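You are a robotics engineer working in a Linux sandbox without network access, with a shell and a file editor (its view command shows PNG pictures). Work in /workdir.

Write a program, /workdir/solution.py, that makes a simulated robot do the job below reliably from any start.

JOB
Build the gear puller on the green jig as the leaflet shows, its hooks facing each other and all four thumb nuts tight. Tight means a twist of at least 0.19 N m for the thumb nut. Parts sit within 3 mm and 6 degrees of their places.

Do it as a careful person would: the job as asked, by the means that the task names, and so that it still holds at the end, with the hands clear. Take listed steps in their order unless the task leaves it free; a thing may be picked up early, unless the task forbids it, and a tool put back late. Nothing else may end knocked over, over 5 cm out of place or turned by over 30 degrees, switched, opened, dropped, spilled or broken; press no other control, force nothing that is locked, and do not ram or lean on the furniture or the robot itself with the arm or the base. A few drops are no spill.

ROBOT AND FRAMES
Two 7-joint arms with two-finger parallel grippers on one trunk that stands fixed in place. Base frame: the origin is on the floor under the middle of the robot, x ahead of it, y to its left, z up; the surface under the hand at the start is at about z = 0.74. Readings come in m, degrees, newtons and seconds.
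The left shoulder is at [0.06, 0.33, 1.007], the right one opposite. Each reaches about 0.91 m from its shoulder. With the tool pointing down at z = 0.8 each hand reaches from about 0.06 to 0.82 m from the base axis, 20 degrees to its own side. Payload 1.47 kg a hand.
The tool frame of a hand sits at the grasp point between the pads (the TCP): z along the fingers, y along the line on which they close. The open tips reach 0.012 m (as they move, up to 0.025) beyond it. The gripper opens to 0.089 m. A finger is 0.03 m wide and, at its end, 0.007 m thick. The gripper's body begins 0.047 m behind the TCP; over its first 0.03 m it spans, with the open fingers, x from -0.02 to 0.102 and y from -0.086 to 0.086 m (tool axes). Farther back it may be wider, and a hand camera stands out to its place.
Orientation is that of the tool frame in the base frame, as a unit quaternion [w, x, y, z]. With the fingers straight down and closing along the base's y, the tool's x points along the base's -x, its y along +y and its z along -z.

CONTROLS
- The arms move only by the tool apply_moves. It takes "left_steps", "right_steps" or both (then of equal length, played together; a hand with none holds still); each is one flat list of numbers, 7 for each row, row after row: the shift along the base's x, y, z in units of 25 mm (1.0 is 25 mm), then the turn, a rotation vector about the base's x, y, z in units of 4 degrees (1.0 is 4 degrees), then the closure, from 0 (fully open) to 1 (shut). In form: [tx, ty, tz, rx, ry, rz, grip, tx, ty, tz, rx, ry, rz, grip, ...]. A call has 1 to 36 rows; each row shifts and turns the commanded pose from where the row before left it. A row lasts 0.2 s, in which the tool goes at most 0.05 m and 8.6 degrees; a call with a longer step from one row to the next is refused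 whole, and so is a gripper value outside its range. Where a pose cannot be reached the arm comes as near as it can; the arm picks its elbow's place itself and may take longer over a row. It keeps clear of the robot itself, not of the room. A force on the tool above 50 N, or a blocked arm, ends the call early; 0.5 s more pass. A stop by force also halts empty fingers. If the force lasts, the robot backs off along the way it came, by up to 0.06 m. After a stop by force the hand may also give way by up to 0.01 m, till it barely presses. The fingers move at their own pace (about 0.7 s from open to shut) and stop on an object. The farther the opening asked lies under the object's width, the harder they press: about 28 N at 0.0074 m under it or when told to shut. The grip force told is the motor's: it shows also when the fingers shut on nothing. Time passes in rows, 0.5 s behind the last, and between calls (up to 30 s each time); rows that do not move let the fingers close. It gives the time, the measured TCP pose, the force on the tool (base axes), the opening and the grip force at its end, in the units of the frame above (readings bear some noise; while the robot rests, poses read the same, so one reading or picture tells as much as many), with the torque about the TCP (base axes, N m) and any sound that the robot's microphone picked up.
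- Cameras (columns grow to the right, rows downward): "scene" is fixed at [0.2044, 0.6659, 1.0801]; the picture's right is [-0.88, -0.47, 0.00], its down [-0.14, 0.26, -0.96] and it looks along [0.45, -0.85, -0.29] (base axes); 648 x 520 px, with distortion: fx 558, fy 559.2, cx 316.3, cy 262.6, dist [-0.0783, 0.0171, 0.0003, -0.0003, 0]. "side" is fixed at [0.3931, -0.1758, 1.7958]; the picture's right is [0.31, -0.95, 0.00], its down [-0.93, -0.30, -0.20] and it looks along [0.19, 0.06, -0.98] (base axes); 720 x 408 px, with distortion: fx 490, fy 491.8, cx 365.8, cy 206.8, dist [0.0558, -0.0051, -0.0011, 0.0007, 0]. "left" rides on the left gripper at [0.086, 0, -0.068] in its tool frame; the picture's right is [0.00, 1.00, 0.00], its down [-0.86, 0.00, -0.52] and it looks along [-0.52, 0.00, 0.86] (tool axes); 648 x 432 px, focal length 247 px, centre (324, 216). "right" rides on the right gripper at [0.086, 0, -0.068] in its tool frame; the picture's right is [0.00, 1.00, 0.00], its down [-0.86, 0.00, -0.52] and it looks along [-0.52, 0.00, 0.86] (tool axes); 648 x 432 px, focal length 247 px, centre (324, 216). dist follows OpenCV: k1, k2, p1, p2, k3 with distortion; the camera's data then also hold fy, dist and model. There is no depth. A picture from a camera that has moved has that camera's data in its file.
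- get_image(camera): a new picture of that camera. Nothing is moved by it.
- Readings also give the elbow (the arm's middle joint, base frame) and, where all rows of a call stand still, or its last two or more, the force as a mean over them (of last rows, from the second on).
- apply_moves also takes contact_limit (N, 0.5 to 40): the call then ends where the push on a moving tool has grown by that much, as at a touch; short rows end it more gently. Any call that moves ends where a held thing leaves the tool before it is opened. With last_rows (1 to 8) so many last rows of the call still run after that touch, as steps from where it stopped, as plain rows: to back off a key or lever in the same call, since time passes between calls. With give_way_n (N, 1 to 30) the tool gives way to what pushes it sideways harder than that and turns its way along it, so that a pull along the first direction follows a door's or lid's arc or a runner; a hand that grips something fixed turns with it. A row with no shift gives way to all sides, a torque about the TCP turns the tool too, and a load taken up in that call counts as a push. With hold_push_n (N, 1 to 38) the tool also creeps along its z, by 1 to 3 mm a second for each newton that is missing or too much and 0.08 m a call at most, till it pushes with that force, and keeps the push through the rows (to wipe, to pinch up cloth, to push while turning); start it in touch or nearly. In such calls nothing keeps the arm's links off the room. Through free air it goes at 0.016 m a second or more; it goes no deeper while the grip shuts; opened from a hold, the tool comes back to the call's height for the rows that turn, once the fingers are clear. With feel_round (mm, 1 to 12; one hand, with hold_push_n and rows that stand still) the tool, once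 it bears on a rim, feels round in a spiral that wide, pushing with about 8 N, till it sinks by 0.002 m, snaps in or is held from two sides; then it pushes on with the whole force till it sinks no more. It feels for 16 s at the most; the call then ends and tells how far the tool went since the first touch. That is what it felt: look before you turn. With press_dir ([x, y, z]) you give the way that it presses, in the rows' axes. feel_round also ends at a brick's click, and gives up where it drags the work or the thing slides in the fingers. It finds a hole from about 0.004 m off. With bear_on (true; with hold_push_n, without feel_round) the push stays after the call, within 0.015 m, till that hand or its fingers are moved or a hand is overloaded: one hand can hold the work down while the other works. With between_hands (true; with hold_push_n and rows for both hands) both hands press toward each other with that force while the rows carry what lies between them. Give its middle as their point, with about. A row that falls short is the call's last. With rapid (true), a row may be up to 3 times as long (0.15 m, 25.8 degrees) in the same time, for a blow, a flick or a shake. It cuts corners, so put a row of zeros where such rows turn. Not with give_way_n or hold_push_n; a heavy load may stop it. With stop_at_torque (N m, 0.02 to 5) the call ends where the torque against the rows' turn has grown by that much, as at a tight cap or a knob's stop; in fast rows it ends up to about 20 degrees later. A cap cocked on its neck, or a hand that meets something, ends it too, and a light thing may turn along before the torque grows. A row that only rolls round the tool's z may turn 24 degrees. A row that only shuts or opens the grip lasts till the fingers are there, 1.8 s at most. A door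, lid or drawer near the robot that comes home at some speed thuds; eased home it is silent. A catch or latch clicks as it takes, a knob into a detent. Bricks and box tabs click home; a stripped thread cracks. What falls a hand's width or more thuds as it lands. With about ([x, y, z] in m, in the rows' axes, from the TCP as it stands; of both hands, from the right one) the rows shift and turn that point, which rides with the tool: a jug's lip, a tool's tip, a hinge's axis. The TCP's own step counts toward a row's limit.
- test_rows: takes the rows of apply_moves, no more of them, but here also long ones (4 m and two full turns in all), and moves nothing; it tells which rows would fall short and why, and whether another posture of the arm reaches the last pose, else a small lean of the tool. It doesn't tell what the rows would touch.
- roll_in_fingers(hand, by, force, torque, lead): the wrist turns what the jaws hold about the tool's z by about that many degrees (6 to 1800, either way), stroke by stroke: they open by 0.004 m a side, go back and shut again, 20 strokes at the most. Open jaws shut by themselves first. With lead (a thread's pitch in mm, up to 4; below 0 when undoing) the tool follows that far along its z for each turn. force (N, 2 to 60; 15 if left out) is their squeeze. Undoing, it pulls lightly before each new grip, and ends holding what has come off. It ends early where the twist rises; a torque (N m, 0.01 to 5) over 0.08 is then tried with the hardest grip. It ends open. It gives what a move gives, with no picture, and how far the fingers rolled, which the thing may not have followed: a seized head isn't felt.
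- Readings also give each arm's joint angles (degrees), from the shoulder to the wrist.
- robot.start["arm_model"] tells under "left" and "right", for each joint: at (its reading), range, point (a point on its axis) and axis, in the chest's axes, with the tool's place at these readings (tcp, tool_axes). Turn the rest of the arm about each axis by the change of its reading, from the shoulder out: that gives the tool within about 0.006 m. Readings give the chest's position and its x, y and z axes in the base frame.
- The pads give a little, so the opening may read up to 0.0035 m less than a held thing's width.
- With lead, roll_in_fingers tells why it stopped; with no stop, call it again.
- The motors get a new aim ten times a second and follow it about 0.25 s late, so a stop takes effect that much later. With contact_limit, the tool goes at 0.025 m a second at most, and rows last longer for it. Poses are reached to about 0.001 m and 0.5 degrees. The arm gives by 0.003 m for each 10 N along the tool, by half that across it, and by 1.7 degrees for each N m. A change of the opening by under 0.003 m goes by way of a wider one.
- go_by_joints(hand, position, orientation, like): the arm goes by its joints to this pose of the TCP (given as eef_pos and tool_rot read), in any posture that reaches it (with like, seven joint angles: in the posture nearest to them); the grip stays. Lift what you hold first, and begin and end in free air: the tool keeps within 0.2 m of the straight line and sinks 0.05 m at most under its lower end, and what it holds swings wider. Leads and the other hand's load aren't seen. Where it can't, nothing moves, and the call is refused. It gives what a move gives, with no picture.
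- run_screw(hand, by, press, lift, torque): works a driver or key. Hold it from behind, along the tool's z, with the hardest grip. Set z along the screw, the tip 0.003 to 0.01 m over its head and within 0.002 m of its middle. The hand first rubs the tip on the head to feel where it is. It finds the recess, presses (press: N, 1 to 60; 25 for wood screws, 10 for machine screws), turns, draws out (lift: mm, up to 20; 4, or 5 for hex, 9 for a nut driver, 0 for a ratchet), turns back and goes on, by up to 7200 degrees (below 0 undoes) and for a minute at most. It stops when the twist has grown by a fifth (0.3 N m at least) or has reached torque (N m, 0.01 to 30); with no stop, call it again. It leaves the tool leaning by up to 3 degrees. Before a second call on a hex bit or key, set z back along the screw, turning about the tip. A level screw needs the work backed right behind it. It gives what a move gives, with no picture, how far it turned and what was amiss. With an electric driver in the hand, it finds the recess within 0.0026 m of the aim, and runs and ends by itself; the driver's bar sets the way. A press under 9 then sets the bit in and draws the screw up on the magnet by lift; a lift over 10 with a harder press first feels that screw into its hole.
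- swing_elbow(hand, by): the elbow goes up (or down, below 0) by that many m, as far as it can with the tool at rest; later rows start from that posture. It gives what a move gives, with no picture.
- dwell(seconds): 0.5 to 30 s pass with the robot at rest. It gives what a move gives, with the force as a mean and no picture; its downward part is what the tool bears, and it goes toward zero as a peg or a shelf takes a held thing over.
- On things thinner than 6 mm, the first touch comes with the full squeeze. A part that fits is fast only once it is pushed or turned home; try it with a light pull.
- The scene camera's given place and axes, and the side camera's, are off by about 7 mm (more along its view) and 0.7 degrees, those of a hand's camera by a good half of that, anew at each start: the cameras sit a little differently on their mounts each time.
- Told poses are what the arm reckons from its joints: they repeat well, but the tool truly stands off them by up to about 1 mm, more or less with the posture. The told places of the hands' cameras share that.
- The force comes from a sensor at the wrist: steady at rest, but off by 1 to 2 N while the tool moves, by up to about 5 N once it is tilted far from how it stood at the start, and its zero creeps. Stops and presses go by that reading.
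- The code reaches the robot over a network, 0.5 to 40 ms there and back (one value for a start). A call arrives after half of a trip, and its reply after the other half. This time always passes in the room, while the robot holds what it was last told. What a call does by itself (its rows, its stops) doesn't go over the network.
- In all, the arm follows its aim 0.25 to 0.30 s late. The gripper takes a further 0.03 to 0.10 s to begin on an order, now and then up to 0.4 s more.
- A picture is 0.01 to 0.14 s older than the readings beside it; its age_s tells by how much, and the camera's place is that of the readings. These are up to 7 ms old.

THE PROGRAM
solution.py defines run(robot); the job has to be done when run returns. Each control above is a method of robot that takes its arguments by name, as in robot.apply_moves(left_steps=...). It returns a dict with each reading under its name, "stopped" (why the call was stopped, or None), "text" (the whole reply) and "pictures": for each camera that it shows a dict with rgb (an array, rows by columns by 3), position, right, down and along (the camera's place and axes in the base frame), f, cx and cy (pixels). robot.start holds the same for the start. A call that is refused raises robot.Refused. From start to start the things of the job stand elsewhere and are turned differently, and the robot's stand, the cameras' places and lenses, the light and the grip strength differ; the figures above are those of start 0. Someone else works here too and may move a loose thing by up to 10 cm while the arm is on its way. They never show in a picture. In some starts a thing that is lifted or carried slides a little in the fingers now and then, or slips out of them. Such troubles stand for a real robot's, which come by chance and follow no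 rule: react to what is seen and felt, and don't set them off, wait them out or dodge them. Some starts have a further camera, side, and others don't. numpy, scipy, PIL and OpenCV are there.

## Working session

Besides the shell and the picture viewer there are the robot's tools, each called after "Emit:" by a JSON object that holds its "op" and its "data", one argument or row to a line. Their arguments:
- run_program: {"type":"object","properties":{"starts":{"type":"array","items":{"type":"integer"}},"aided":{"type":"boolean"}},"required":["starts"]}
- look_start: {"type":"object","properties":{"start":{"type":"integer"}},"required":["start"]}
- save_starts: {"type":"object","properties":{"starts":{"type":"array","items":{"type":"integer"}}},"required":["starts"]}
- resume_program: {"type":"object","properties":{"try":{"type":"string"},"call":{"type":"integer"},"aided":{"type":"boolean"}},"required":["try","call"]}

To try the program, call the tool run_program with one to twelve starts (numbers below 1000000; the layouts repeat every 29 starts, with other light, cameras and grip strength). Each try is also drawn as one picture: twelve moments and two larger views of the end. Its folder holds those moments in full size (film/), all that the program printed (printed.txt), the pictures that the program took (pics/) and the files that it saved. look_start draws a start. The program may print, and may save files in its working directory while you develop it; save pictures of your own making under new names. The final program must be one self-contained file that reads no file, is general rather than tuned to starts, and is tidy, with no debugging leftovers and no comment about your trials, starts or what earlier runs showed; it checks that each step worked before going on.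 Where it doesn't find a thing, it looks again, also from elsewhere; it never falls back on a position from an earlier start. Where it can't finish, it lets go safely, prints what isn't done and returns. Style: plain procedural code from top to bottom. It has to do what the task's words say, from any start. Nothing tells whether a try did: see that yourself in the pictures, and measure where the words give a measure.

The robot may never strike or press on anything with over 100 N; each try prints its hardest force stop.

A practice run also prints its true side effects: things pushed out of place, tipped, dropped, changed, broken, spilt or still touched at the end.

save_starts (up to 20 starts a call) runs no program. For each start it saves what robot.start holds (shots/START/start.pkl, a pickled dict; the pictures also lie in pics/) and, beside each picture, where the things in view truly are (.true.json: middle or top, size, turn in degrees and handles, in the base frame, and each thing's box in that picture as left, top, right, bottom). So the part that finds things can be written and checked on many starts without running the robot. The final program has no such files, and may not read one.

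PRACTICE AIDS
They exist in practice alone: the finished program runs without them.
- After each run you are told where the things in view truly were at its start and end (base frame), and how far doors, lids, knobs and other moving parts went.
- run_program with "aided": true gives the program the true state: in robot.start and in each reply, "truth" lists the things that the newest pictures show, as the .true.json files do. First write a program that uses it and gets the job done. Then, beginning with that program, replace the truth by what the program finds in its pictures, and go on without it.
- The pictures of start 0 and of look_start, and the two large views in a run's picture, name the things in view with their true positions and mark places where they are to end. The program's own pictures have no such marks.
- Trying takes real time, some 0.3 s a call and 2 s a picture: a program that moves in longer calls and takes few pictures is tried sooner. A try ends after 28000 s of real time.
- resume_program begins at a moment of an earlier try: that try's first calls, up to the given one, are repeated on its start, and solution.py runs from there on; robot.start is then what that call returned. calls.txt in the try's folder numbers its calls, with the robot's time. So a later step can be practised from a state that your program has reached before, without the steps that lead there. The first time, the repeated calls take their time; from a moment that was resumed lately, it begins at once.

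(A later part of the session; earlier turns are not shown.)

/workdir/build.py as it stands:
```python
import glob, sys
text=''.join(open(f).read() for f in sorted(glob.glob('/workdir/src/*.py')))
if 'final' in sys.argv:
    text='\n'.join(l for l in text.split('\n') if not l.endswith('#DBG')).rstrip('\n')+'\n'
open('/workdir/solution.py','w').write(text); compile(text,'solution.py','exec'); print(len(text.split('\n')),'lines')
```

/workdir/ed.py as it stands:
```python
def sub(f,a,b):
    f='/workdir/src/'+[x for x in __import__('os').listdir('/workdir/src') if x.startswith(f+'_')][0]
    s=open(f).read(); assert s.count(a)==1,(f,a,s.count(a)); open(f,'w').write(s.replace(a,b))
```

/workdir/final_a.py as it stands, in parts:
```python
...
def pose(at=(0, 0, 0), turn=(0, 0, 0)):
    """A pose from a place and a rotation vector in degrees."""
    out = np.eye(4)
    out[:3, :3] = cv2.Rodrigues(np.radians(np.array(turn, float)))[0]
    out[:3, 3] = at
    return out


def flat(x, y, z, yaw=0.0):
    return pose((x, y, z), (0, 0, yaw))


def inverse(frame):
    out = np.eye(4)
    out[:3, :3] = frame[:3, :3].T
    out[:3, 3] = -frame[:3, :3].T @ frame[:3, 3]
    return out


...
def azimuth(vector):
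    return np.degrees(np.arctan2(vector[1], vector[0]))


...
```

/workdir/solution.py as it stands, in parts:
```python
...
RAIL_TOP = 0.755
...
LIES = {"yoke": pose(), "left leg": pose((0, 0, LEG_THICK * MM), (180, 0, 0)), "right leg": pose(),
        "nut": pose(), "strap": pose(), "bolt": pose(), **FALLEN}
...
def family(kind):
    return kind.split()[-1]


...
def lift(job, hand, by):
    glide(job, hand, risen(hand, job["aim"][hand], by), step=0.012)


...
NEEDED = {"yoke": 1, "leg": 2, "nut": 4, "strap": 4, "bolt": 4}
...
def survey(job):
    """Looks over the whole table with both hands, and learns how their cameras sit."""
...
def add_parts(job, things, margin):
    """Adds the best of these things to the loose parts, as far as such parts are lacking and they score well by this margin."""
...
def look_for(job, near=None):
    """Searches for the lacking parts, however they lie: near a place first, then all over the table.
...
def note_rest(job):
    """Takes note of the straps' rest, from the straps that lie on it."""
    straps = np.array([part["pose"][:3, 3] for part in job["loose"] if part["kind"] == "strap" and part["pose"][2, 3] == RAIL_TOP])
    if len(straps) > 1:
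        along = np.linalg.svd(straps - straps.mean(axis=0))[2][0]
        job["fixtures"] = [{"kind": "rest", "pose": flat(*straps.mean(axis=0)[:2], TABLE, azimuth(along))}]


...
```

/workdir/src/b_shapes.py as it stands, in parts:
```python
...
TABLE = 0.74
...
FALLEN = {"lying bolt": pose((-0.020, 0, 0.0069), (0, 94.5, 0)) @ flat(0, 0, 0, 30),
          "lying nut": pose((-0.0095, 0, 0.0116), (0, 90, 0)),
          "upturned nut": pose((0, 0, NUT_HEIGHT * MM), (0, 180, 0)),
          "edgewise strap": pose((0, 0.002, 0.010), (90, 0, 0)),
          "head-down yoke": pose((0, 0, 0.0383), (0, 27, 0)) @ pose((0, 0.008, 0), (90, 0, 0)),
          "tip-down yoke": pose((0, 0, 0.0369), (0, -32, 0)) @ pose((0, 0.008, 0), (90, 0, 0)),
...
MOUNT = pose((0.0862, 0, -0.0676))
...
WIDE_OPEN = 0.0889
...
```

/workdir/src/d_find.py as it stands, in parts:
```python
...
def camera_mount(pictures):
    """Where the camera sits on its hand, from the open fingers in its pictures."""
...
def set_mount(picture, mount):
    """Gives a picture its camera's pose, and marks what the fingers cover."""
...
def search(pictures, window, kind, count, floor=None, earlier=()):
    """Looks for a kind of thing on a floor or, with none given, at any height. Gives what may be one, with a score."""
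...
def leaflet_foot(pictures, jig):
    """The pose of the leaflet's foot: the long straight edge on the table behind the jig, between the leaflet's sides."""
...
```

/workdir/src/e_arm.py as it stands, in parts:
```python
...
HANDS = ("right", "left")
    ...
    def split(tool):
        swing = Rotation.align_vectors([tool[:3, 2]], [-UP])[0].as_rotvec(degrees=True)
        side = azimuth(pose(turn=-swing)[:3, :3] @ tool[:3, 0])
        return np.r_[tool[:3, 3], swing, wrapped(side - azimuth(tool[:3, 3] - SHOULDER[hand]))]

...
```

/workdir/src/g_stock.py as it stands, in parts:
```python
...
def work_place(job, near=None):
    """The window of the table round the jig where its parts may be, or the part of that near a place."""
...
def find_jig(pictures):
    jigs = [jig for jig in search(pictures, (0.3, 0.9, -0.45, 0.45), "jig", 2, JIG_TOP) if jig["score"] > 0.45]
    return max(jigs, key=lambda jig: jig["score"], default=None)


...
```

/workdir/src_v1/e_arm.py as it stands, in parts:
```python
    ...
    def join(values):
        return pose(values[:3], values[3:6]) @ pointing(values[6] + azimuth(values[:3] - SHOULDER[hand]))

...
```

```bash
cd /workdir && cat src/f_plan.py; cat runs/031_start149/pics/1126_left.json; ls runs/031_start149/pics/*.png | xargs -n1 basename | sort -n | tr '\n' ' '; sed -n 155,175p runs/031_start149/calls.txt | cut -c1-200
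```

```text
# ---------------------------------------------------------------- choosing grasps

MAP_CORNER, MAP_SIZE = np.array([0.1, -0.75]), (1000, 1500)
MARGINS = (1, 2, 4)
SYMMETRY = {"bolt": 60, "nut": 15, "strap": 180}


def everything(job):
    return [job["jig"]] + job["fixtures"] + job["seated"] + job["loose"]


def box_points(x, y, z, spacing):
    """Points over the faces of a box that is given by its three ranges in mm."""
    axes = [np.linspace(low, high, int(np.ceil(abs(high - low) / spacing)) + 1) for low, high in (x, y, z)]
    points = np.stack(np.meshgrid(*axes), axis=-1).reshape(-1, 3)
    return points[(points == [x[0], y[0], z[0]]).any(axis=1) | (points == [x[1], y[1], z[1]]).any(axis=1)] * MM


@lru_cache(None)
def gripper_points(opening, width):
    """Points over a gripper that stands at this opening, with its tips as far out as they come on a part of this width."""
    pad, tip = opening / 2 / MM, tip_reach(width) / MM
    finger = np.vstack([box_points((-15.5, 15.5), (pad, pad + 7), (tip - 36, tip), 7),
                        box_points((-8, 8), (pad + 8, pad + 14.5), (tip - 36, tip - 14), 9),
                        box_points((-17, 17), (pad, pad + 34), (-50, tip - 44), 18)])
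    return np.vstack([finger, finger * [1, -1, 1], box_points((-42, 112), (-45, 45), (-100, -48), 30)])


def relief(job):
    """Maps in mm cells of how high things stand, grown sideways by each of the margins."""
    heights = np.full(MAP_SIZE, TABLE - MM, np.float32)
    tops = [apply(thing["pose"], piece) for thing in everything(job) for piece in SHAPES[thing["kind"]]["pieces"]]
    for rise in np.arange(0, 0.3, 0.005):
        band = oblong(rise / LEAFLET_SLOPE - 0.009, 0.16, -LEAFLET_WIDTH / 2 - 0.007, LEAFLET_WIDTH / 2 + 0.007)
        tops.append(apply(job["leaflet"], at_height(band, rise + 0.005)))
    for top in sorted(tops, key=lambda corners: corners[:, 2].max()):
        cells = ((top[:, :2] - MAP_CORNER) / MM * 16)[:, ::-1].astype(np.int32)
        cv2.fillConvexPoly(heights, cv2.convexHull(cells), float(top[:, 2].max()), shift=4)
    return [cv2.dilate(heights, cv2.getStructuringElement(cv2.MORPH_ELLIPSE, (2 * m + 1, 2 * m + 1))) for m in MARGINS]


def cells_of(points):
    return tuple(np.clip(((points[:, :2] - MAP_CORNER) / MM).round().astype(int), 0, np.array(MAP_SIZE) - 1).T)


def crowding(maps, tool, points):
    """The cost of how near the points of a tool come to things: 0 with room to spare, infinite in collision."""
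    points = apply(tool, points)
    cells = cells_of(points)
    for heights, cost in zip(maps[::-1], (0, 4, 14)):
        if (points[:, 2] > heights[cells]).all():
            return cost
    return np.inf


def grasps_at(use, site, sides, width, touch, lows, tilts, slides=(0,), leans=(0,), cost=0.0):
    """Grasps round a site of a part (all in mm and degrees, in the part's frame).

    Their use is to "seat" the part, to "turn" it over, or only to "move" it to a better place. The pads should
    cover the patch touch = (half its length, lowest z, highest z). A low is the height of the lowest fingertip;
    a slide moves the fingers towards the camera's side.
    """
    half, bottom, top = touch
    patch = np.array([[x, 0, z] for x in np.linspace(-half, half, 7) for z in np.linspace(bottom, top, 7)])
    tip, grasps = tip_reach(width * MM) / MM, []
    corners = prism(oblong(-15.5, 15.5, -width / 2 - 7, width / 2 + 7), tip, tip)
    for low, tilt, slide, lean in product(lows, tilts, slides, leans):
        tool = shifted(pointing(0, tilt, lean), (slide, 0, (bottom + top) / 2))
        tool = shifted(tool, tool[:3, 2] * (low - apply(tool, corners)[:, 2].min()) / tool[2, 2])
        x, _, z = apply(inverse(tool), patch).T
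        covered = ((np.abs(x) < 15) & (z < tip - 0.3) & (z > tip - 36)).mean()
        if covered > 0.12:
            tool[:3, 3] *= MM
            price = cost + 0.25 * abs(tilt) + 2.0 * abs(lean) + 0.4 * abs(slide) + 15 * (1 - covered)
            grasps += [{"tool": flat(site[0] * MM, site[1] * MM, 0, side) @ tool, "width": width * MM, "cost": price,
                        "low": low * MM, "side": side, "use": "move" if lean else use} for side in sides]
    return grasps


ALL_ROUND, LENGTHWISE, CROSSWISE = range(0, 360, 15), (0, 180), (90, 270)
LEANS = (0, 4, -4, 8, -8, 16, -16, 24, -24)
LEG_SITES = [("seat", -41, 15, 0), ("seat", -34, 15.5, 2), ("turn", -24, 16, 8), ("seat", -52, 14, 4), ("move", -63, 13, 12)]
LEG_GRASPS = [grasp for (use, x, width, cost), side in product(LEG_SITES, LENGTHWISE) for grasp in
              grasps_at(use, (x, 0), [side], width, (14, 1, 15), (2, 12.6), range(0, 43, 6), (0,), LEANS, cost + side / 60)]
EDGEWISE_LEG_GRASPS = [grasp for use, x in (("turn", -24), ("move", -41), ("move", -60))
                       for grasp in grasps_at(use, (x, 0), LENGTHWISE, 16, (14, 3, 16), (2,), range(0, 43, 6), (0,), LEANS[:5])]
GRASPS = {
    "bolt": grasps_at("seat", (0, 0), ALL_ROUND, 8, (0, 24, 37), (21,), (0, 6, 12), (0, 5, -5))
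    + grasps_at("seat", (0, 0), ALL_ROUND, 8, (0, 22, 37), (16,), range(18, 43, 6), (0, 5, -5))
    + grasps_at("move", (0, 0), ALL_ROUND, 8, (0, 22, 37), (16,), (48, 54), (0, -6)),
    "nut": grasps_at("seat", (0, 0), ALL_ROUND, 23.5, (0, 4.5, 14.5), (3.5,), (0,))
    + grasps_at("seat", (0, 0), ALL_ROUND, 23.5, (0, 4.5, 14.5), (2.5,), (12,), cost=45)
    + grasps_at("move", (0, 0), ALL_ROUND, 23.5, (0, 4.5, 14.5), (1.5,), range(0, 49, 6), (0, 5, 9, -5, -9)),
    "strap": grasps_at("seat", (0, 0), LENGTHWISE, 20, (14, 0.7, 3.3), (0.2,), (0, 2, 4))
    + [grasp for x, low in product((10, -10, 20, -20, 30, -30), (0.2, -3))
       for grasp in grasps_at("move", (x, 0), LENGTHWISE, 20, (14, 0.7, 3.3), (low,), (0, 3), cost=abs(x) / 3 + low)]
    + grasps_at("move", (0, 0), CROSSWISE, 75, (4, -2, 6), (-4, -8, -12), range(0, 49, 6), (0, 6), cost=10)
    + grasps_at("move", (0, 0), CROSSWISE, 75, (4, -2, 6), (0.2,), range(0, 37, 6), (0, 6, 11), cost=25)
    + [grasp for x in (0, 18, -18)
       for grasp in grasps_at("move", (x, 0), LENGTHWISE, 20, (14, 0.7, 3.3), (0.2,), (8, 14, 20, 26), (0, 6), cost=50)],
    "edgewise strap": [grasp for x in (0, 12, -12, 24, -24) for grasp in
                       grasps_at("turn", (x, 0), LENGTHWISE, 4, (12, 12, 19), (11,), range(0, 43, 6), (0,), LEANS[:7], abs(x) / 3)],
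    "yoke": grasps_at("seat", (0, 0), LENGTHWISE, 84, (3, 1, 15), (1.5,), range(0, 43, 6), (0, 6))
    + [grasp for x, side in product((31, -31), LENGTHWISE)
       for grasp in grasps_at("move", (x, 0), [side], 11, (14, 7, 9), (1.5,), range(0, 37, 6), (0,), LEANS[:7], 10)]
    + [grasp for y, side in ((-23, 90), (-28, 90), (23, 270), (28, 270))
       for grasp in grasps_at("move", (0, y), [side], 22.5, (14, 1, 15), (2,), range(0, 49, 6), (0,), LEANS[:5], abs(y) - 15)],
    "head-down yoke": grasps_at("turn", (9, 0), LENGTHWISE, 16, (8, 54, 66), (48,), range(0, 43, 6), (0,), LEANS[:7]),
    "tip-down yoke": grasps_at("turn", (-10, 0), LENGTHWISE, 16, (8, 52, 64), (46,), range(0, 43, 6), (0,), LEANS[:7]),
    "left leg": LEG_GRASPS,
    "right leg": LEG_GRASPS,
    "hook-up leg": EDGEWISE_LEG_GRASPS,
    "hook-down leg": EDGEWISE_LEG_GRASPS,
    "lying bolt": grasps_at("turn", (6, 0), [0], 8, (10, 4.5, 5.5), (1,), [-32], [-9.5])
    + grasps_at("move", (4, 0), LENGTHWISE, 8, (12, 4.5, 5.5), (1,), range(0, 61, 6), (0, 9), LEANS[:7])
    + grasps_at("move", (0, 0), CROSSWISE, 39.3, (3, 3, 7), (1,), range(0, 55, 6), (0, 6, 11, 17, -6, -11), cost=15),
    "lying nut": grasps_at("turn", (0, 0), [0], 23.5, (5, 11, 12), (1,), [-32], [2])
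    + grasps_at("move", (0, 0), LENGTHWISE, 23.5, (5, 11, 12), (2, 5), range(0, 43, 6), (0,), LEANS + (32, -32)),
    "upturned nut": grasps_at("turn", (0, 0), ALL_ROUND, 16.1, (0, 12, 15), (11.8,), [0])
    + grasps_at("move", (0, 0), ALL_ROUND, 23.5, (0, 0.5, 10.5), (1.5,), range(0, 43, 6), (0, 5, -5)),
}

# Grasps for tight places, in which only a corner of each pad gets hold of a part: its sites, sides, width, patch and lows.
PINCHES = {
    "strap": [([(x, 0) for x in (0, 10, -10, 20, -20)], (0, 180), 20, (4, 0.7, 3.3), (0.2, -3)),
              ([(27.5, 0), (-27.5, 0)], ALL_ROUND, 20, (0, 0.7, 3.3), (0.2, -3)),
              ([(0, 0)], (80, 90, 100, 260, 270, 280), 75, (0, 0.7, 3.3), (0.2, -3))],
    "nut": [([(0, 0)], ALL_ROUND, 23.5, (0, 4.5, 14.5), (3, 7, 10.5))],
    "upturned nut": [([(0, 0)], ALL_ROUND, 23.5, (0, 0.5, 10.5), (2, 7)), ([(0, 0)], ALL_ROUND, 16.1, (0, 12, 15), (11.8,))],
    "lying nut": [([(0, 0)], (0, 180), 23.5, (4, 10, 13), (3, 8)),
                  ([(-2, 0)], (75, 90, 105, 255, 270, 285), 15, (3, 6, 17), (4, 12))],
}
for kind, pinches in PINCHES.items():
    GRASPS[kind] += [grasp for sites, *rest in pinches for site in sites
                     for grasp in grasps_at("move", site, *rest, (-15, 0, 15, 30, 45), (0, 7, -7, 13, -13), (0, 6, -6), 70)]
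TAKING_OVER = {"leg": grasps_at("move", (-62, 0), LENGTHWISE, 14, (14, 1, 15), (-2,), [0]),
               "nut": grasps_at("move", (0, 0), LENGTHWISE, 23.5, (0, 4.5, 14.5), (6.5,), [0])}
HOLES = {"nut": [(0, 0, NUT_HEIGHT)], "upturned nut": [(0, 0, NUT_HEIGHT)], "strap": [(x, 0, STRAP_THICK) for x in (27.5, -27.5)]}
MEETING_PLACE = (0.45, 0, 0.92)
# Where a part that stands on edge comes to lie, seen from itself, when it is let go of at a slant.
TOPPLED = {kind: pose((0, 0.008, 0), (35, 0, 0)) @ pose((0, 0, 0.008), (-90, 0, 0)) @ LIES[kind]
           for kind in ("head-down yoke", "tip-down yoke")}
TOPPLED["edgewise strap"] = pose((0, 0.002, 0), (30, 0, 0)) @ pose((0, 0.017, 0))


def tool_cost(maps, hand, tool, points):
    """The cost of working at this tool pose, from the arm's reach and the room round the fingers."""
    spare, roll = reach(hand, np.array([tool, raised(tool, 0.055)]))
    wrist = apply(tool, (0, 0, -HAND_LENGTH))
    across = -SIDE[hand] * azimuth(wrist - SHOULDER[hand])
    if spare.min() < 0.002 or spare.max() > 0.36 or np.abs(roll).max() > 162 or wrist[0] < 0.22 or across > 56:
        return np.inf
    return crowding(maps, tool, points) + max(0.0, 0.012 - spare.min()) * 300 + abs(roll[0]) / 90 + max(0.0, across - 42) * 1.5


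def best_gap(maps, hand, tool, width):
    """The cost of a tool pose with the fingers apart for a part of this width, and the opening that suits it."""
    wide, narrow = (min(width + more, WIDE_OPEN) for more in (0.012, 0.005))
    cost = tool_cost(maps, hand, tool, gripper_points(wide, width))
    if cost < 4:
        return cost, wide
    return min((cost, wide), (tool_cost(maps, hand, tool, gripper_points(narrow, width)) + 3, narrow))


def best_seating(maps, hand, kind, seat, held, width):
    """The cheapest of the like ways to put a held part on its seat: cost, the part's pose, opening to let go."""
    ways = []
    for turn in range(0, 360, SYMMETRY.get(kind, 360)):
        place = seat @ flat(0, 0, 0, turn)
        cost, opening = best_gap(maps, hand, place @ inverse(held), width)
        ways.append((cost, turn, place, opening))
    cost, _, place, opening = min(ways, key=lambda way: way[:2])
    return cost, place, opening


def meeting(hand, held, kind):
    """The poses of the giving and the taking tool at which a part, held as this kind, can change hands. Or None."""
    centred = pose(-middle_of(kind, pose()))
    for yaw, roll, grasp in product(LENGTHWISE, (45, -45, 90, -90), TAKING_OVER[family(kind)]):
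        place = flat(*MEETING_PLACE, yaw) @ pose(turn=(roll, 0, 0)) @ centred
        tools = place @ inverse(held), place @ grasp["tool"]
        if all(tool[0, 0] > 0.5 and tool[2, 2] < 0.15 and tool[1, 2] * side < -0.5
               for tool, side in zip(tools, (SIDE[hand], -SIDE[hand]))):
            return tools
    return None


def grasp_prices(job, maps, kind, step):
    """The costs, by (hand, number of grasp), of the grasps that seat a part for a step, or turn it the way that is wanted."""
    prices, wanted, seat = {}, step["kind"], job["jig"]["pose"] @ step["seat"]
    for hand, (number, grasp) in product(HANDS, enumerate(GRASPS[kind])):
        if grasp["use"] == ("seat" if kind == wanted else "turn"):
            held, cost = inverse(grasp["tool"]), 0
            if kind == wanted:
                cost = best_seating(maps, hand, kind, seat, held, grasp["width"])[0]
            elif family(kind) == "leg" and not meeting(hand, held @ LIES[kind] @ inverse(LIES[wanted]), wanted):
                cost = np.inf
            if cost < np.inf:
                prices[hand, number] = cost + grasp["cost"]
    return prices


def best_grasp(maps, part, prices):
    """The cheapest grasp on a part, given their prices. Grasps like those that have failed on it cost more."""
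    best, grasps = {"cost": np.inf}, GRASPS[part["kind"]]
    for (hand, number), price in sorted(prices.items(), key=lambda item: item[1]):
        if price >= best["cost"]:
            break
        grasp = grasps[number]
        tool = part["pose"] @ grasp["tool"]
        cost, opening = best_gap(maps, hand, tool, grasp["width"])
        cost += 12 * sum(length(turn_between(tool, failed)) < 10 for failed in part.get("failed", []))
        if price + cost < best["cost"]:
            best = {"cost": price + cost, "hand": hand, "grasp": grasp, "opening": opening, "part": part}
    return best


def plan_fetch(job, parts, step, only_move=False):
    """Which of these like parts to take for a step and how: directly if that is good, or else by way of the table."""
    maps, kind = relief(job), parts[0]["kind"]
    direct = {key: price + 3 * is_parked(job, key[0]) for key, price in grasp_prices(job, maps, kind, step).items()}
    by_table = {(hand, number): grasp["cost"] + 25 + min(direct.values(), default=0) + 3 * is_parked(job, hand)
                for hand, (number, grasp) in product(HANDS, enumerate(GRASPS[kind]))}
    plans = []
    for part in parts:
        plan = best_grasp(maps, part, by_table)
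        plans.append({**plan, "direct": False, "cost": plan["cost"] + 10 * part.get("moves", 0)})
        if part["pose"][2, 3] in FLOORS and not only_move:
            plans.append({**best_grasp(maps, part, direct), "direct": True})
    return {**min(plans, key=lambda plan: plan["cost"]), "step": step}


def tool_to_leave(hold, place):
    """The tool's pose that leaves a held part at a place on the table, a little above it if the fingers reach lower."""
    tool = place @ inverse(hold["held"])
    return raised(tool, max(0.0, TABLE + 0.2 * MM - apply(tool, gripper_points(hold["width"], hold["width"]))[:, 2].min()))


def plan_put_down(job, hold, step):
    """A free place on the table where a held part can be left and then taken well, and the opening to let go of it."""
    part, hand, jig = hold["part"], hold["hand"], job["jig"]["pose"]
    maps, corners = relief(job), SHAPES[part["kind"]]["corners"]
    prices = grasp_prices(job, maps, part["kind"], step)
    taken = np.vstack([points_of(thing) for thing in everything(job)])[:, :2]
    middle = middle_of(part["kind"], pose()) * [1, 1, 0]
    room = np.linalg.norm(corners[:, :2] - middle[:2], axis=1).max() + 0.04
    spots = [jig[:2, 3] + (x, y) for x in np.arange(-0.24, 0.05, 0.02) for y in np.arange(-0.28, 0.29, 0.02)
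             if max(-x, abs(y)) > 0.11]
    spots.sort(key=lambda spot: max(0.0, room - np.linalg.norm(taken - spot, axis=1).min()) * 10 + length(spot - jig[:2, 3]))
    best = (np.inf, part["pose"], hold["width"] + 0.005)
    for rank, (x, y) in enumerate(spots[:200:4]):
        if best[0] < 2 * rank + min(prices.values(), default=0) + 4:
            break
        for yaw in range(0, 360, 30):
            place = flat(x, y, TABLE, yaw) @ pose(-middle)
            cost, opening = best_gap(maps, hand, tool_to_leave(hold, place), hold["width"])
            cost += 2 * rank + length(turn_between(job["aim"][hand] @ hold["held"], place)) / 90
            if cost < best[0]:
                cost += min(best_grasp(maps, {"kind": part["kind"], "pose": place}, prices)["cost"], 200)
                best = min(best, (cost, place, opening), key=lambda item: item[0])
    return best[1:]


def plan_drag(job, part):
    """How to drag a part into the open with a corner of the shut fingers in its hole: cost, hand, the tool's pose, the way."""
    maps, fingers, shares, plans = relief(job), gripper_points(0.0, 0.0), np.linspace(0, 1, 7), []

    def overlap(way):
        points = np.vstack([points_of(part) + way * share + UP * 3 * MM for share in shares])
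        return sum((points[:, 2] < heights[cells_of(points)]).mean() for heights in maps)

    for hole in apply(part["pose"], np.array(HOLES[part["kind"]]) * MM):
        way = min((way for way in at_height(arc(0.055), 0) if way @ (hole - place_of(part)) > -0.0001),
                  key=lambda way: overlap(way) + way[0] / 5)
        in_the_way = 100 * overlap(way)
        for hand, side, tilt, lean in product(HANDS, ALL_ROUND, (35, 45), (28, -28, 35, -35)):
            tool = pointing(side, tilt, lean)
            tool = shifted(tool, hole - UP * 1.5 * MM - min(apply(tool, fingers), key=lambda point: point[2]))
            cost = max(tool_cost(maps, hand, shifted(tool, way * share), fingers) for share in shares)
            plans.append((cost + in_the_way + (tilt + abs(lean)) / 2, hand, tool, way))
    return min(plans, key=lambda plan: plan[0])
{"position": [0.7408, 0.0397, 0.9696], "right": [0.0049, -1.0, -0.0011], "down": [-0.9801, -0.0046, -0.1983], "along": [0.1983, 0.002, -0.9802], "f": 247.1, "cx": 324.0, "cy": 216.0, "age_s": 0.091}000_left.png 000_right.png 000_scene.png 000_side.png 006_right.png 010_right.png 013_right.png 018_right.png 023_right.png 028_right.png 033_left.png 037_left.png 040_left.png 045_left.png 050_left.png 055_left.png 060_left.png 068_left.png 074_left.png 079_right.png 087_right.png 092_right.png 097_right.png 102_right.png 105_right.png 110_right.png 117_right.png 122_right.png 126_right.png 133_right.png 138_right.png 143_left.png 152_left.png 158_left.png 161_left.png 170_left.png 176_left.png 179_left.png 194_right.png 198_right.png 202_right.png 206_right.png 210_right.png 215_right.png 218_right.png 222_right.png 226_right.png 229_right.png 233_right.png 237_right.png 242_right.png 247_left.png 250_left.png 253_left.png 258_left.png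 262_left.png 266_left.png 271_right.png 274_right.png 278_right.png 281_right.png 285_right.png 289_right.png 293_right.png 296_right.png 300_right.png 304_right.png 308_right.png 312_left.png 315_left.png 319_left.png 322_left.png 327_left.png 330_left.png 334_left.png 337_left.png 341_left.png 346_left.png 349_left.png 355_right.png 359_right.png 362_right.png 366_right.png 369_right.png 372_right.png 377_right.png 381_right.png 385_right.png 390_left.png 393_left.png 396_left.png 401_left.png 405_left.png 409_left.png 413_right.png 417_right.png 421_right.png 424_right.png 428_right.png 431_right.png 435_right.png 438_right.png 442_right.png 447_right.png 450_right.png 454_left.png 457_left.png 461_left.png 464_left.png 468_left.png 472_left.png 476_left.png 479_left.png 483_left.png 487_left.png 490_left.png 496_right.png 499_right.png 502_right.png 506_right.png 510_right.png 514_right.png 520_left.png 523_left.png 526_left.png 530_left.png 534_left.png 538_left.png 543_right.png 546_right.png 550_right.png 553_right.png 557_right.png 560_right.png 564_right.png 567_right.png 571_right.png 576_right.png 579_right.png 583_left.png 586_left.png 590_left.png 593_left.png 597_left.png 600_left.png 604_left.png 607_left.png 611_left.png 616_left.png 619_left.png 624_right.png 627_right.png 630_right.png 634_right.png 638_right.png 643_right.png 648_left.png 651_left.png 654_left.png 658_left.png 662_left.png 666_left.png 671_right.png 674_right.png 678_right.png 681_right.png 685_right.png 688_right.png 692_right.png 695_right.png 699_right.png 703_right.png 706_right.png 711_left.png 714_left.png 718_left.png 721_left.png 725_left.png 728_left.png 732_left.png 735_left.png 739_left.png 743_left.png 746_left.png 752_right.png 755_right.png 758_right.png 762_right.png 766_right.png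 770_right.png 775_left.png 778_left.png 781_left.png 785_left.png 789_left.png 794_left.png 798_right.png 801_right.png 805_right.png 808_right.png 812_right.png 815_right.png 819_right.png 822_right.png 826_right.png 830_right.png 834_right.png 838_left.png 841_left.png 845_left.png 848_left.png 852_left.png 855_left.png 859_left.png 862_left.png 866_left.png 870_left.png 873_left.png 879_right.png 882_right.png 885_right.png 889_right.png 893_right.png 897_right.png 902_left.png 905_left.png 908_left.png 912_left.png 916_left.png 920_left.png 925_right.png 928_right.png 932_right.png 935_right.png 939_right.png 942_right.png 946_right.png 949_right.png 953_right.png 957_right.png 960_right.png 964_left.png 967_left.png 971_left.png 974_left.png 979_left.png 982_left.png 986_left.png 989_left.png 993_left.png 997_left.png 1000_left.png 1005_right.png 1008_right.png 1011_right.png 1015_right.png 1019_right.png 1024_right.png 1029_left.png 1032_left.png 1035_left.png 1039_left.png 1043_left.png 1047_left.png 1051_right.png 1054_right.png 1058_right.png 1061_right.png 1065_right.png 1068_right.png 1072_right.png 1075_right.png 1080_right.png 1084_right.png 1087_right.png 1091_left.png 1094_left.png 1098_left.png 1101_left.png 1105_left.png 1108_left.png 1112_left.png 1115_left.png 1119_left.png 1123_left.png 1126_left.png 155 251.3 s apply_moves
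156 254.3 s apply_moves
157 255.5 s apply_moves
158 256.4 s apply_moves
159 257.4 s apply_moves
160 260.9 s apply_moves
161 265.8 s apply_moves
162 267.3 s go_by_joints
163 268.3 s apply_moves
164 268.3 s get_image
165 269.9 s apply_moves
166 274.9 s go_by_joints
167 275.8 s apply_moves
168 275.8 s get_image
169 277.4 s apply_moves
170 278.4 s go_by_joints
171 279.4 s apply_moves
172 279.4 s get_image
173 282.7 s apply_moves
174 283.8 s apply_moves
175 283.8 s get_image
```

```bash
cd /workdir && python3 - <<'E'
from ed import sub
sub('b','pose((0, 0, 0.0383), (0, 27, 0))','pose((0, 0, 0.0379), (0, 28.4, 0))')
sub('b','pose((0, 0, 0.0369), (0, -32, 0))','pose((0, 0, 0.0368), (0, -32.3, 0))')
E
cat > /tmp/bld.py <<'E'
import glob
text=''.join(open(f).read() for f in sorted(glob.glob('/workdir/src/*.py')))
text='\n'.join(l for l in text.split('\n') if not l.endswith('#DBG')).rstrip('\n')+'\n'
open('/workdir/cand.py','w').write(text)
E
python3 /tmp/bld.py; cat > uptest.py <<'E'
from cand import *
import json, glob, os, re, pickle, time, sys
from PIL import Image
D='runs/031_start149/pics/'
def load(name,mount=None):
    j=json.load(open(D+name+'.json')); rgb=np.array(Image.open(D+name+'.png').convert('RGB'))
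    C=np.eye(4); C[:3,:3]=np.transpose([j['right'],j['down'],j['along']]); C[:3,3]=j['position']
    u,_,v=np.linalg.svd(C[:3,:3]); C[:3,:3]=u@v
    p={'rgb':rgb,'smooth':cv2.GaussianBlur(rgb.astype(np.float32),(0,0),0.6),'f':j['f'],'centre':np.array([j['cx'],j['cy']])-0.5,
       'tool':C@inverse(MOUNT),'opening':WIDE_OPEN,'leaflet':flat(2,0,TABLE),'hand':name.split('_')[1]}
    set_mount(p,MOUNT if mount is None else mount[p['hand']]); return p
names=sorted([os.path.basename(f)[:-4] for f in glob.glob(D+'*.png') if not os.path.basename(f).startswith('000')],key=lambda n:int(n.split('_')[0]))
if __name__=='__main__':
    S=[load(n) for n in names[:12]]
    mount={h:camera_mount([p for p in S if p['hand']==h]) for h in HANDS}
    S=[load(n,mount) for n in names[:12]]
    jig=find_jig(S); leaf=leaflet_foot(S,jig['pose'])
    pickle.dump((mount,jig,leaf),open('/tmp/m149.pkl','wb'))
    print(jig['pose'][:3,3],leaf[:3,3])
    for n in names[26:70]:
        j=json.load(open(D+n+'.json')); print(n,j['position'])
E
time python3 uptest.py; sed -n '/^def seat/,$p' src/i_seat.py | tail -150
```

```text
[ 0.57630932 -0.06519619  0.752     ] [ 0.840834   -0.06078265  0.74      ]
138_right [0.6622, -0.0903, 0.91]
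143_left [0.5645, 0.1164, 0.8888]
152_left [0.6954, -0.0604, 0.8879]
158_left [0.6939, -0.0607, 0.8853]
161_left [0.6634, 0.1564, 0.8886]
170_left [0.6941, -0.0716, 0.8878]
176_left [0.6932, -0.0716, 0.885]
179_left [0.7841, 0.0126, 0.8875]
194_right [0.4603, -0.0066, 0.9709]
198_right [0.5605, 0.0537, 0.97]
202_right [0.5605, -0.065, 0.9705]
206_right [0.4216, 0.0642, 0.9696]
210_right [0.4208, -0.075, 0.9701]
215_right [0.5099, -0.0051, 0.9697]
218_right [0.6301, -0.0054, 0.9702]
222_right [0.4214, -0.3302, 1.0203]
226_right [0.5806, -0.33, 1.0209]
229_right [0.7413, -0.3305, 1.0208]
233_right [0.741, -0.1105, 1.0206]
237_right [0.5816, -0.1093, 1.0205]
242_right [0.4217, -0.1097, 1.0202]
247_left [0.421, 0.3297, 1.0202]
250_left [0.5812, 0.33, 1.0208]
253_left [0.7408, 0.3296, 1.0202]
258_left [0.7412, 0.1098, 1.02]
262_left [0.5806, 0.11, 1.02]
266_left [0.4215, 0.1093, 1.0199]
271_right [0.4217, -0.2194, 0.9697]
274_right [0.5007, -0.3998, 0.9703]
278_right [0.6618, -0.3997, 0.9699]
281_right [0.7407, -0.38, 0.9705]
285_right [0.7407, -0.2001, 0.9709]
289_right [0.6614, -0.22, 0.9708]
293_right [0.5014, -0.2196, 0.9698]
296_right [0.4211, -0.0397, 0.9705]
300_right [0.5005, -0.0402, 0.9702]
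304_right [0.6618, -0.0403, 0.9703]
308_right [0.7409, -0.04, 0.9706]
312_left [0.4212, 0.2195, 0.9704]
315_left [0.5009, 0.4, 0.9696]
319_left [0.6608, 0.3997, 0.9698]
322_left [0.7402, 0.3795, 0.9703]
327_left [0.7405, 0.1998, 0.9701]
330_left [0.6611, 0.2195, 0.9698]

    A weak grip slips before the nut is firm, but each such stroke takes it a little further.
    """
    stroke, firm = {**stroke_for(job, hold, place), "high": high}, 0
    log(job, "STROKE", stroke["angle"], stroke["pace"])  #DBG
    for _ in range(60):
        resists = twist(job, stroke, stroke["angle"], stroke["pace"], THREAD_PITCH * MM, stop_at_torque=RESISTING)
        if not is_held(job, hold):
            return False
        log(job, "stroke", resists, stroke["high"] / MM, nut_truth(job, stroke))  #DBG
        if (resists and stroke["high"] < 0.001) or stroke["high"] < -0.005:
            break
        regrip(job, stroke, 0)
    if not any(tighten(job, stroke, SNUG, 3) for _ in range(50)):
        return False
    for _ in range(9 if job["reading"][hold["hand"] + "_finger_force"] > 25 else 15):
        firm += tighten(job, stroke, FIRM, 3)
        if firm == 2:
            return True
    return any(tighten(job, stroke, TIGHT, 2) for _ in range(20))


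# ---------------------------------------------------------------- the job

MOST_TRIES, AWKWARD = 28, 100


def leaflet_steps():
    """The leaflet's steps in order: the kind of part, its seat on the jig, and how deep it sinks to get there."""
    def step(kind, point, side, z, yaw=0.0):
        depth = BOLT_HEAD if kind == "bolt" else BOLT_LENGTH - BOLT_HEAD - z
        seat = flat(point[0] * MM, side * point[1] * MM, z * MM, side * yaw)
        return {"kind": kind, "seat": seat, "depth": depth * MM, "tries": 0}

    def straps(z):
        return [step("strap", (FAR_POCKET + NEAR_POCKET) / 2, side, z, azimuth(FAR_POCKET - NEAR_POCKET)) for side in (1, -1)]

    pockets = list(product((FAR_POCKET, NEAR_POCKET), (1, -1)))
    return ([step("bolt", point, side, -BOLT_HEAD, 30) for point, side in pockets]
            + straps(0)
            + [step("yoke", FAR_POCKET, 0, STRAP_THICK)]
            + [step(hand + " leg", NEAR_POCKET, side, STRAP_THICK, -1.8) for hand, side in SIDE.items()]
            + straps(STRAP_THICK + LEG_THICK)
            + [step("nut", point, side, 2 * STRAP_THICK + LEG_THICK) for point, side in pockets])


def plans_to_clear(job, steps, thing, gap):
    """Plans that move the other loose parts away that lie within this gap of a thing."""
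    for part in job["loose"]:
        if family(part["kind"]) != family(thing["kind"]) and cdist(points_of(part)[:, :2], points_of(thing)[:, :2]).min() < gap:
            step = min(steps, key=lambda step: (step["kind"] != part["kind"], family(step["kind"]) != family(part["kind"])))
            yield plan_fetch(job, [part], step, only_move=True)


def plans_for(job, steps):
    """Plans that serve the first of the steps, the most pressing first.

    Before the yoke goes on, parts are moved that would end up under its spindle. A part that has fallen over or onto
    something comes before those that lie ready. If none can be taken, their neighbours are moved away.
    """
    wanted = steps[0]["kind"]
    parts = [part for part in job["loose"] if family(part["kind"]) == family(wanted) and len(part.get("failed", [])) < 4]
    if wanted == "yoke":
        yield from plans_to_clear(job, steps, {"kind": wanted, "pose": job["jig"]["pose"] @ steps[0]["seat"]}, 0.015)
    astray = [[part] for part in parts if part["kind"] in FALLEN or part["pose"][2, 3] not in (TABLE, RAIL_TOP)]
    ready = [part for part in parts if part["kind"] == wanted]
    for group in astray + ([ready] if ready else [[part] for part in parts]):
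        yield plan_fetch(job, group, steps[0])
    for part in parts:
        yield from plans_to_clear(job, steps, part, 0.025)


def try_plan(job, plan):
    """Fetches a part as planned and seats it, or else leaves it in a better place. If it gets lost, it is searched for.

    Until the yoke holds them down, whatever falls on the jig or is taken off it may knock the seated parts out.
    """
    hold, step = pick(job, plan), plan["step"]
    places = [place_of(plan["part"])[:2]]
    if hold and plan["direct"] and hold["part"]["kind"] != step["kind"]:
        turn_over(job, hold, step["kind"], plan["grasp"])
    elif hold and plan["direct"] and seat_part(job, hold, step):
        hold = None
    if hold and not (is_held(job, hold) and put_down(job, hold, step)):
        log(job, "LOST", step["kind"])  #DBG
        places.append(job["aim"][hold["hand"]][:2, 3])
        release(job, hold["hand"])
        look_for(job, places[-1])
    at_jig = np.abs(places - job["jig"]["pose"][:2, 3]).max(axis=1).min() < 0.105
    if at_jig and job["seated"] and all(part["kind"] != "yoke" for part in job["seated"]):
        check_jig(job)


def open_steps(job):
    return [step for step in job["steps"] if all(part["step"] is not step for part in job["seated"])]


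def assemble(job):
    """Takes the open steps in their order, until all are done or one has had as many tries as are sensible."""
    while (steps := open_steps(job)) and steps[0]["tries"] < MOST_TRIES:
        plan, step = next((plan for plan in plans_for(job, steps) if plan["cost"] < np.inf), None), steps[0]
        if not plan:
            log(job, "NO PLAN")  #DBG
            step["tries"] += 5
            look_anew(job, family(step["kind"]))
        elif plan["cost"] > AWKWARD and step["tries"] < MOST_TRIES / 2 and drag_out(job, plan["part"]):
            step["tries"] += 3
        else:
            step["tries"] += 1
            try_plan(job, plan)


def look_anew(job, name):
    """Searches again for the loose parts of this name, none of which could be taken, unless one can be dragged free."""
    parts = [part for part in job["loose"] if family(part["kind"]) == name]
    if not any(drag_out(job, part) for part in parts):
        job["mistakes"] += parts
        for part in parts:
            forget(job, part)
        look_for(job, place_of(parts[0])[:2] if parts else None)


def release(job, hand):
    """Sets down whatever the shut fingers still hold, right where they are, and opens them."""
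    job["aim"][hand] = tool_of(job, hand)
    if job["grip"][hand] == 1:
        send(job, hand, [job["aim"][hand]] * 3)
        if opening_of(job, hand) > 2 * MM:
            lower(job, hand, raised(job["aim"][hand], TABLE - job["aim"][hand][2, 3]), 0.003, 4)
        let_go(job, hand, opening_of(job, hand) + 0.008, 0.02)


def run(robot):
    job = {"robot": robot, "reading": robot.start, "grip": dict.fromkeys(HANDS, 0.0), "mount": dict.fromkeys(HANDS, MOUNT),
           "steps": leaflet_steps(), "leaflet": flat(2, 0, TABLE), "fixtures": [], "seated": [], "loose": [], "mistakes": [],
           "earlier": []}
    job["aim"] = {hand: tool_of(job, hand) for hand in HANDS}
    try:
        if take_stock(job):
            assemble(job)
    except robot.Refused as refusal:
        print("Stopped early:", refusal)
    for hand in HANDS:
        release(job, hand)
        park(job, hand)
    loose_nuts = sum(not part.get("tight", True) for part in job["seated"])
    if open_steps(job):
        print("Not done: these parts aren't in place:", ", ".join(step["kind"] for step in open_steps(job)))
    if loose_nuts:
        print("Not done: the full twist wasn't felt on", loose_nuts, "of the nuts.")
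real	0m3.542s
user	0m3.597s
sys	0m0.116s
```

```bash
cd /workdir && cat > uptest2.py <<'E'
from uptest import *
mount,jig,leaf=pickle.load(open('/tmp/m149.pkl','rb'))
def L(ns):
    P=[load(n,mount) for n in ns]
    for p in P: p['leaflet']=leaf
    return P
E=L(names[:12]); i=names.index('222_right')
job={'jig':jig}
for lab,P in (('first',L(names[i:i+12])),('other',L(names[i+12:i+34]))):
    for kind in ('yoke','head-down yoke','tip-down yoke'):
        t=time.time()
        T=sorted(search(P,work_place(job),kind,12,earlier=E if kind in FALLEN else []),key=lambda t:-t['score'])
        print(lab,kind,round(time.time()-t,1),[(round(float(t['score']),2),np.round(t['pose'][:3,3],3).tolist(),round(azimuth(t['pose'][:,0])),round(float(t['pose'][2,2]),3)) for t in T[:3]])
E
time python3 uptest2.py
```

```text
first yoke 5.1 []
first head-down yoke 18.5 [(0.48, [0.751, 0.015, 0.74], 10, 1.0), (0.17, [0.75, 0.027, 0.74], 13, 1.0), (0.14, [0.771, 0.024, 0.74], 19, 1.0)]
first tip-down yoke 20.7 [(0.35, [0.751, 0.015, 0.74], -172, 1.0), (0.18, [0.755, 0.026, 0.74], -167, 1.0), (0.14, [0.776, 0.023, 0.74], -164, 1.0)]
other yoke 7.0 []
other head-down yoke 22.9 [(0.49, [0.751, 0.016, 0.74], 10, 1.0), (0.2, [0.73, 0.017, 0.77], 10, 1.0)]
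other tip-down yoke 23.9 [(0.38, [0.75, 0.015, 0.74], -170, 1.0), (0.18, [0.733, 0.017, 0.768], -170, 0.999)]
real	1m39.519s
user	1m41.648s
sys	0m2.307s
```

```bash
cd /workdir && sed -n 140,166p runs/031_start149/calls.txt | cut -c1-120; grep -n '"seated"' src/i_seat.py | head -20; sed -n '/^def seat_part/,/^def stroke_for/p' src/i_seat.py | head -120; cat src/z_debug.py | head -60
```

```text
140 225.4 s apply_moves
141 226.8 s apply_moves
142 230.8 s apply_moves
143 230.8 s get_image
144 232.1 s apply_moves
145 238.0 s apply_moves
146 238.9 s apply_moves
147 240.3 s apply_moves
148 240.3 s get_image
149 243.1 s apply_moves
150 244.5 s apply_moves
151 244.6 s get_image
152 245.8 s apply_moves
153 248.5 s apply_moves
154 249.5 s apply_moves
155 251.3 s apply_moves
156 254.3 s apply_moves
157 255.5 s apply_moves
158 256.4 s apply_moves
159 257.4 s apply_moves
160 260.9 s apply_moves
161 265.8 s apply_moves
162 267.3 s go_by_joints
163 268.3 s apply_moves
164 268.3 s get_image
165 269.9 s apply_moves
166 274.9 s go_by_joints
8:    things = [job["jig"]] + job["seated"]
40:    log(job, "seated", part["kind"], found, show(inverse(part["pose"]) @ place), view=(part["kind"], place))  #DBG
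56:    middle, seated = job["jig"]["pose"][:2, 3], job["seated"]
58:    job["seated"] = [part for part in seated if any(is_on_seat(job, picture, part, 0.4) for picture in pictures)]
59:    log(job, "CHECKED JIG", len(seated), len(job["seated"]))  #DBG
60:    if len(job["seated"]) < len(seated):
97:            job["seated"].append(part)
246:    if at_jig and job["seated"] and all(part["kind"] != "yoke" for part in job["seated"]):
251:    return [step for step in job["steps"] if all(part["step"] is not step for part in job["seated"])]
291:           "steps": leaflet_steps(), "leaflet": flat(2, 0, TABLE), "fixtures": [], "seated": [], "loose": [], "mistakes": [],
302:    loose_nuts = sum(not part.get("tight", True) for part in job["seated"])
def seat_part(job, hold, step):
    """Puts a held part on its seat and lets go. Gives whether it is there; if not, it is still held or has been lost.

    A nut that slides down its bolt without meeting the thread is upside down.
    """
    hand, part, seat, depth = hold["hand"], hold["part"], step["seat"], step["depth"]
    allowed = 0.0087 if part["kind"] == "nut" else 0.002
    for _ in range(4):
        cost, place, opening = best_seating(relief(job), hand, part["kind"], job["jig"]["pose"] @ seat, hold["held"], hold["width"])
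        on_jig = inverse(job["jig"]["pose"]) @ place
        log(job, "SEAT", part["kind"], cost, show(place @ inverse(hold["held"])))  #DBG
        if cost == np.inf or not carry(job, hold, raised(place @ inverse(hold["held"]), depth + 0.009)):
            return False
        picture = take_picture(job, hand)
        if has_slid(picture, hold):
            continue
        refit_jig(job, picture, hold)
        tool = job["jig"]["pose"] @ on_jig @ inverse(hold["held"])
        send(job, hand, [raised(tool, depth + rise) for rise in (0.007, 0.005, 0.003)])
        high = sink(job, hold, tool, allowed) if is_held(job, hold) else np.inf
        if not is_held(job, hold):
            return False
        if part["kind"] == "nut" and high < 0.004:
            part["kind"] = "upturned nut"
            lift(job, hand, depth + 0.009 - high)
            return False
        if high < max(allowed, depth - 0.006):
            part = {**part, "pose": job["jig"]["pose"] @ on_jig, "step": step}
            if part["kind"] == "nut":
                part["tight"] = screw_down(job, hold, part["pose"], high)
            let_go(job, hand, opening)
            if not looks_seated(job, hand, part):
                return False
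            job["seated"].append(part)
            return True
        lift(job, hand, depth + 0.009 - high)
        if part["kind"] == "bolt":
            hold["held"] = hold["held"] @ flat(0, 0, 0, 20)
    return False


# ---------------------------------------------------------------- screwing the nuts down

NUT_GAP = 0.031
RESISTING, SNUG, TIGHT, FIRM = 0.08, 0.13, 0.19, 0.26


def stroke_for(job, hold, place):


import pickle  #DBG
def fmt(v):  #DBG
    if isinstance(v, (float, np.floating)): return "%.3g" % v  #DBG
    if isinstance(v, np.ndarray): return "[" + " ".join("%.2f" % x if abs(x) < 1 else "%.1f" % x for x in v.ravel()) + "]"  #DBG
    return str(v)  #DBG
def show(T):  #DBG
    z = T[:3, 2] * (1 if T[2, 2] > 0 else -1)  #DBG
    return "(%.1f %.1f %.1f y%.1f t%.1f,%.1f)" % (*T[:3, 3] / MM, azimuth(T[:, 0]), *np.degrees(np.arcsin(z[:2])))  #DBG
def log(job, *words, view=None):  #DBG
    line = "%6.1f #%d " % (job["reading"].get("clock", 0), job.get("shots", 0) - 1) + " ".join(map(fmt, words))  #DBG
    open("log.txt", "a").write(line + "\n")  #DBG
    if view is not None: pickle.dump(("view", job["shots"] - 1, line, view), open("meta.pkl", "ab"))  #DBG
def log_reply(job, hand, what):  #DBG
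    r = job["reading"]  #DBG
    extra = {k: v for k, v in r.items() if not k.startswith(("left_", "right_", "chest")) and k not in ("text", "pictures", "clock", "stopped", "truth") and "joints allow" not in k}  #DBG
    log(job, "   .", hand[0], what, show(tool_of(job, hand)), "F", np.array(r[hand + "_force"]), "M", np.array(r[hand + "_moment"]), "op %.1f" % (r[hand + "_opening"] / MM), r[hand + "_finger_force"], (r["stopped"] or "")[:60], [k for k in extra if "stopped in" not in k] and extra or "", held_truth(job, hand))  #DBG
def log_picture(job, hand, picture):  #DBG
    job["shots"] = job.get("shots", 0) + 1  #DBG
    pickle.dump(("picture", job["shots"] - 1, hand, {k: picture[k] for k in ("tool", "opening", "mount", "f", "centre")}, job["truth"]), open("meta.pkl", "ab"))  #DBG
def nut_truth(job, stroke):  #DBG
    T = job["reading"].get("truth") or []  #DBG
    return [(t["name"][-4:], t["yaw"], t["centre"][2]) for t in T if length(np.array(t["centre"][:2]) - stroke["axis"][:2]) < .005]  #DBG
def held_truth(job, hand):  #DBG
    T = job["reading"].get("truth") or []; tool = tool_of(job, hand)  #DBG
    T = [t for t in T if length(np.array(t["centre"]) - apply(tool, (0, 0, .025))) < .05 and t["name"].split()[-1] in ("bolt", "nut", "strap", "yoke", "leg")]  #DBG
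    if job["grip"][hand] < 1 or not T: return ""  #DBG
    t = min(T, key=lambda t: length(np.array(t["centre"]) - apply(tool, (0, 0, .025))))  #DBG
    return "HT %s %.1f %.1f %.1f %d %.0f" % (t["name"].split()[-1], *apply(inverse(tool), t["centre"]) / MM, t["tilt"], wrapped(t["yaw"] - azimuth(tool[:, 0])))  #DBG
```

```bash
cd /workdir && python3 - <<'E'
from ed import sub
sub('d',', 72), "handicap": 0.04,',', 72),')
E
cat > /tmp/prolog.py <<'E'


def take_stock(job):
    for hand in HANDS:
        lift(job, hand, 0.06)
    pictures = survey(job)
    job["jig"] = find_jig(pictures)
    job["leaflet"] = leaflet_foot(pictures, job["jig"]["pose"])
    for picture in pictures:
        picture["leaflet"] = job["leaflet"]
    job["seated"] = [{"kind": s["kind"], "pose": job["jig"]["pose"] @ s["seat"], "step": s} for s in job["steps"][:6]]
    job["steps"] = job["steps"][:8]
    for name, count in NEEDED.items():
        kinds = [kind for kind in LIES if family(kind) == name and kind not in FALLEN]
        floor = RAIL_TOP if name == "strap" else TABLE
        add_parts(job, [thing for kind in kinds for thing in search(pictures, work_place(job), kind, 3 * count + 2, floor)], 0.05)
        note_rest(job)
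    look_for(job)
    return True
E
python3 build.py && cat /tmp/prolog.py >> solution.py
```

```text
1883 lines
```

Emit:
{"op": "resume_program", "data": {
  "try": "031_start149",
  "call": 164
}}

```text
start 149: the program ran to its end; ended at 512 s after 134 calls; force stops 0; side effects: none; picture: runs/032_start149/film.png
truly, at the start (base frame, m): puller bolt middle [0.456, 0.095, 0.76], turned -113.0 degrees; puller bolt middle [0.504, -0.164, 0.76], turned 147.0 degrees; puller bolt middle [0.722, -0.056, 0.76], turned -14.0 degrees; puller bolt middle [0.625, -0.176, 0.76], turned 178.0 degrees; link strap middle [0.529, 0.198, 0.757], turned -66.0 degrees; link strap middle [0.578, 0.217, 0.757], turned -70.0 degrees; link strap middle [0.626, 0.236, 0.757], turned -65.0 degrees; link strap middle [0.674, 0.255, 0.757], turned -68.0 degrees; red puller yoke middle [0.677, 0.062, 0.748], turned -115.0 degrees; puller leg middle [0.705, -0.255, 0.748], turned 79.0 degrees; puller leg middle [0.575, -0.263, 0.748], turned -75.0 degrees; thumb nut middle [0.467, 0.026, 0.748], turned 32.0 degrees; thumb nut middle [0.836, -0.34, 0.748], turned 75.0 degrees; thumb nut middle [0.797, -0.136, 0.748], turned 51.0 degrees; thumb nut middle [0.666, -0.371, 0.748], turned 8.0 degrees; strap rest middle [0.602, 0.227, 0.747], turned 22.0 degrees
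truly, at the end (base frame, m): puller bolt middle [0.64, -0.033, 0.767], turned -91.0 degrees; puller bolt middle [0.64, -0.097, 0.767], turned 151.0 degrees; puller bolt middle [0.59, -0.121, 0.767], turned -26.0 degrees; puller bolt middle [0.59, -0.009, 0.767], turned -150.0 degrees; link strap middle [0.616, -0.021, 0.754], turned -26.0 degrees; link strap middle [0.578, 0.217, 0.757], turned -70.0 degrees; link strap middle [0.615, -0.109, 0.754], turned 26.0 degrees; link strap middle [0.674, 0.255, 0.757], turned -68.0 degrees; red puller yoke middle [0.639, -0.065, 0.764], turned 89.0 degrees; puller leg middle [0.548, -0.013, 0.764], turned 88.0 degrees; puller leg middle [0.575, -0.263, 0.748], turned -75.0 degrees; thumb nut middle [0.467, 0.026, 0.748], turned 32.0 degrees; thumb nut middle [0.836, -0.34, 0.748], turned 75.0 degrees; thumb nut middle [0.797, -0.136, 0.748], turned 51.0 degrees; thumb nut middle [0.666, -0.371, 0.748], turned 8.0 degrees; plumb bob middle [0.492, -0.657, 0.749], turned -86.0 degrees
```

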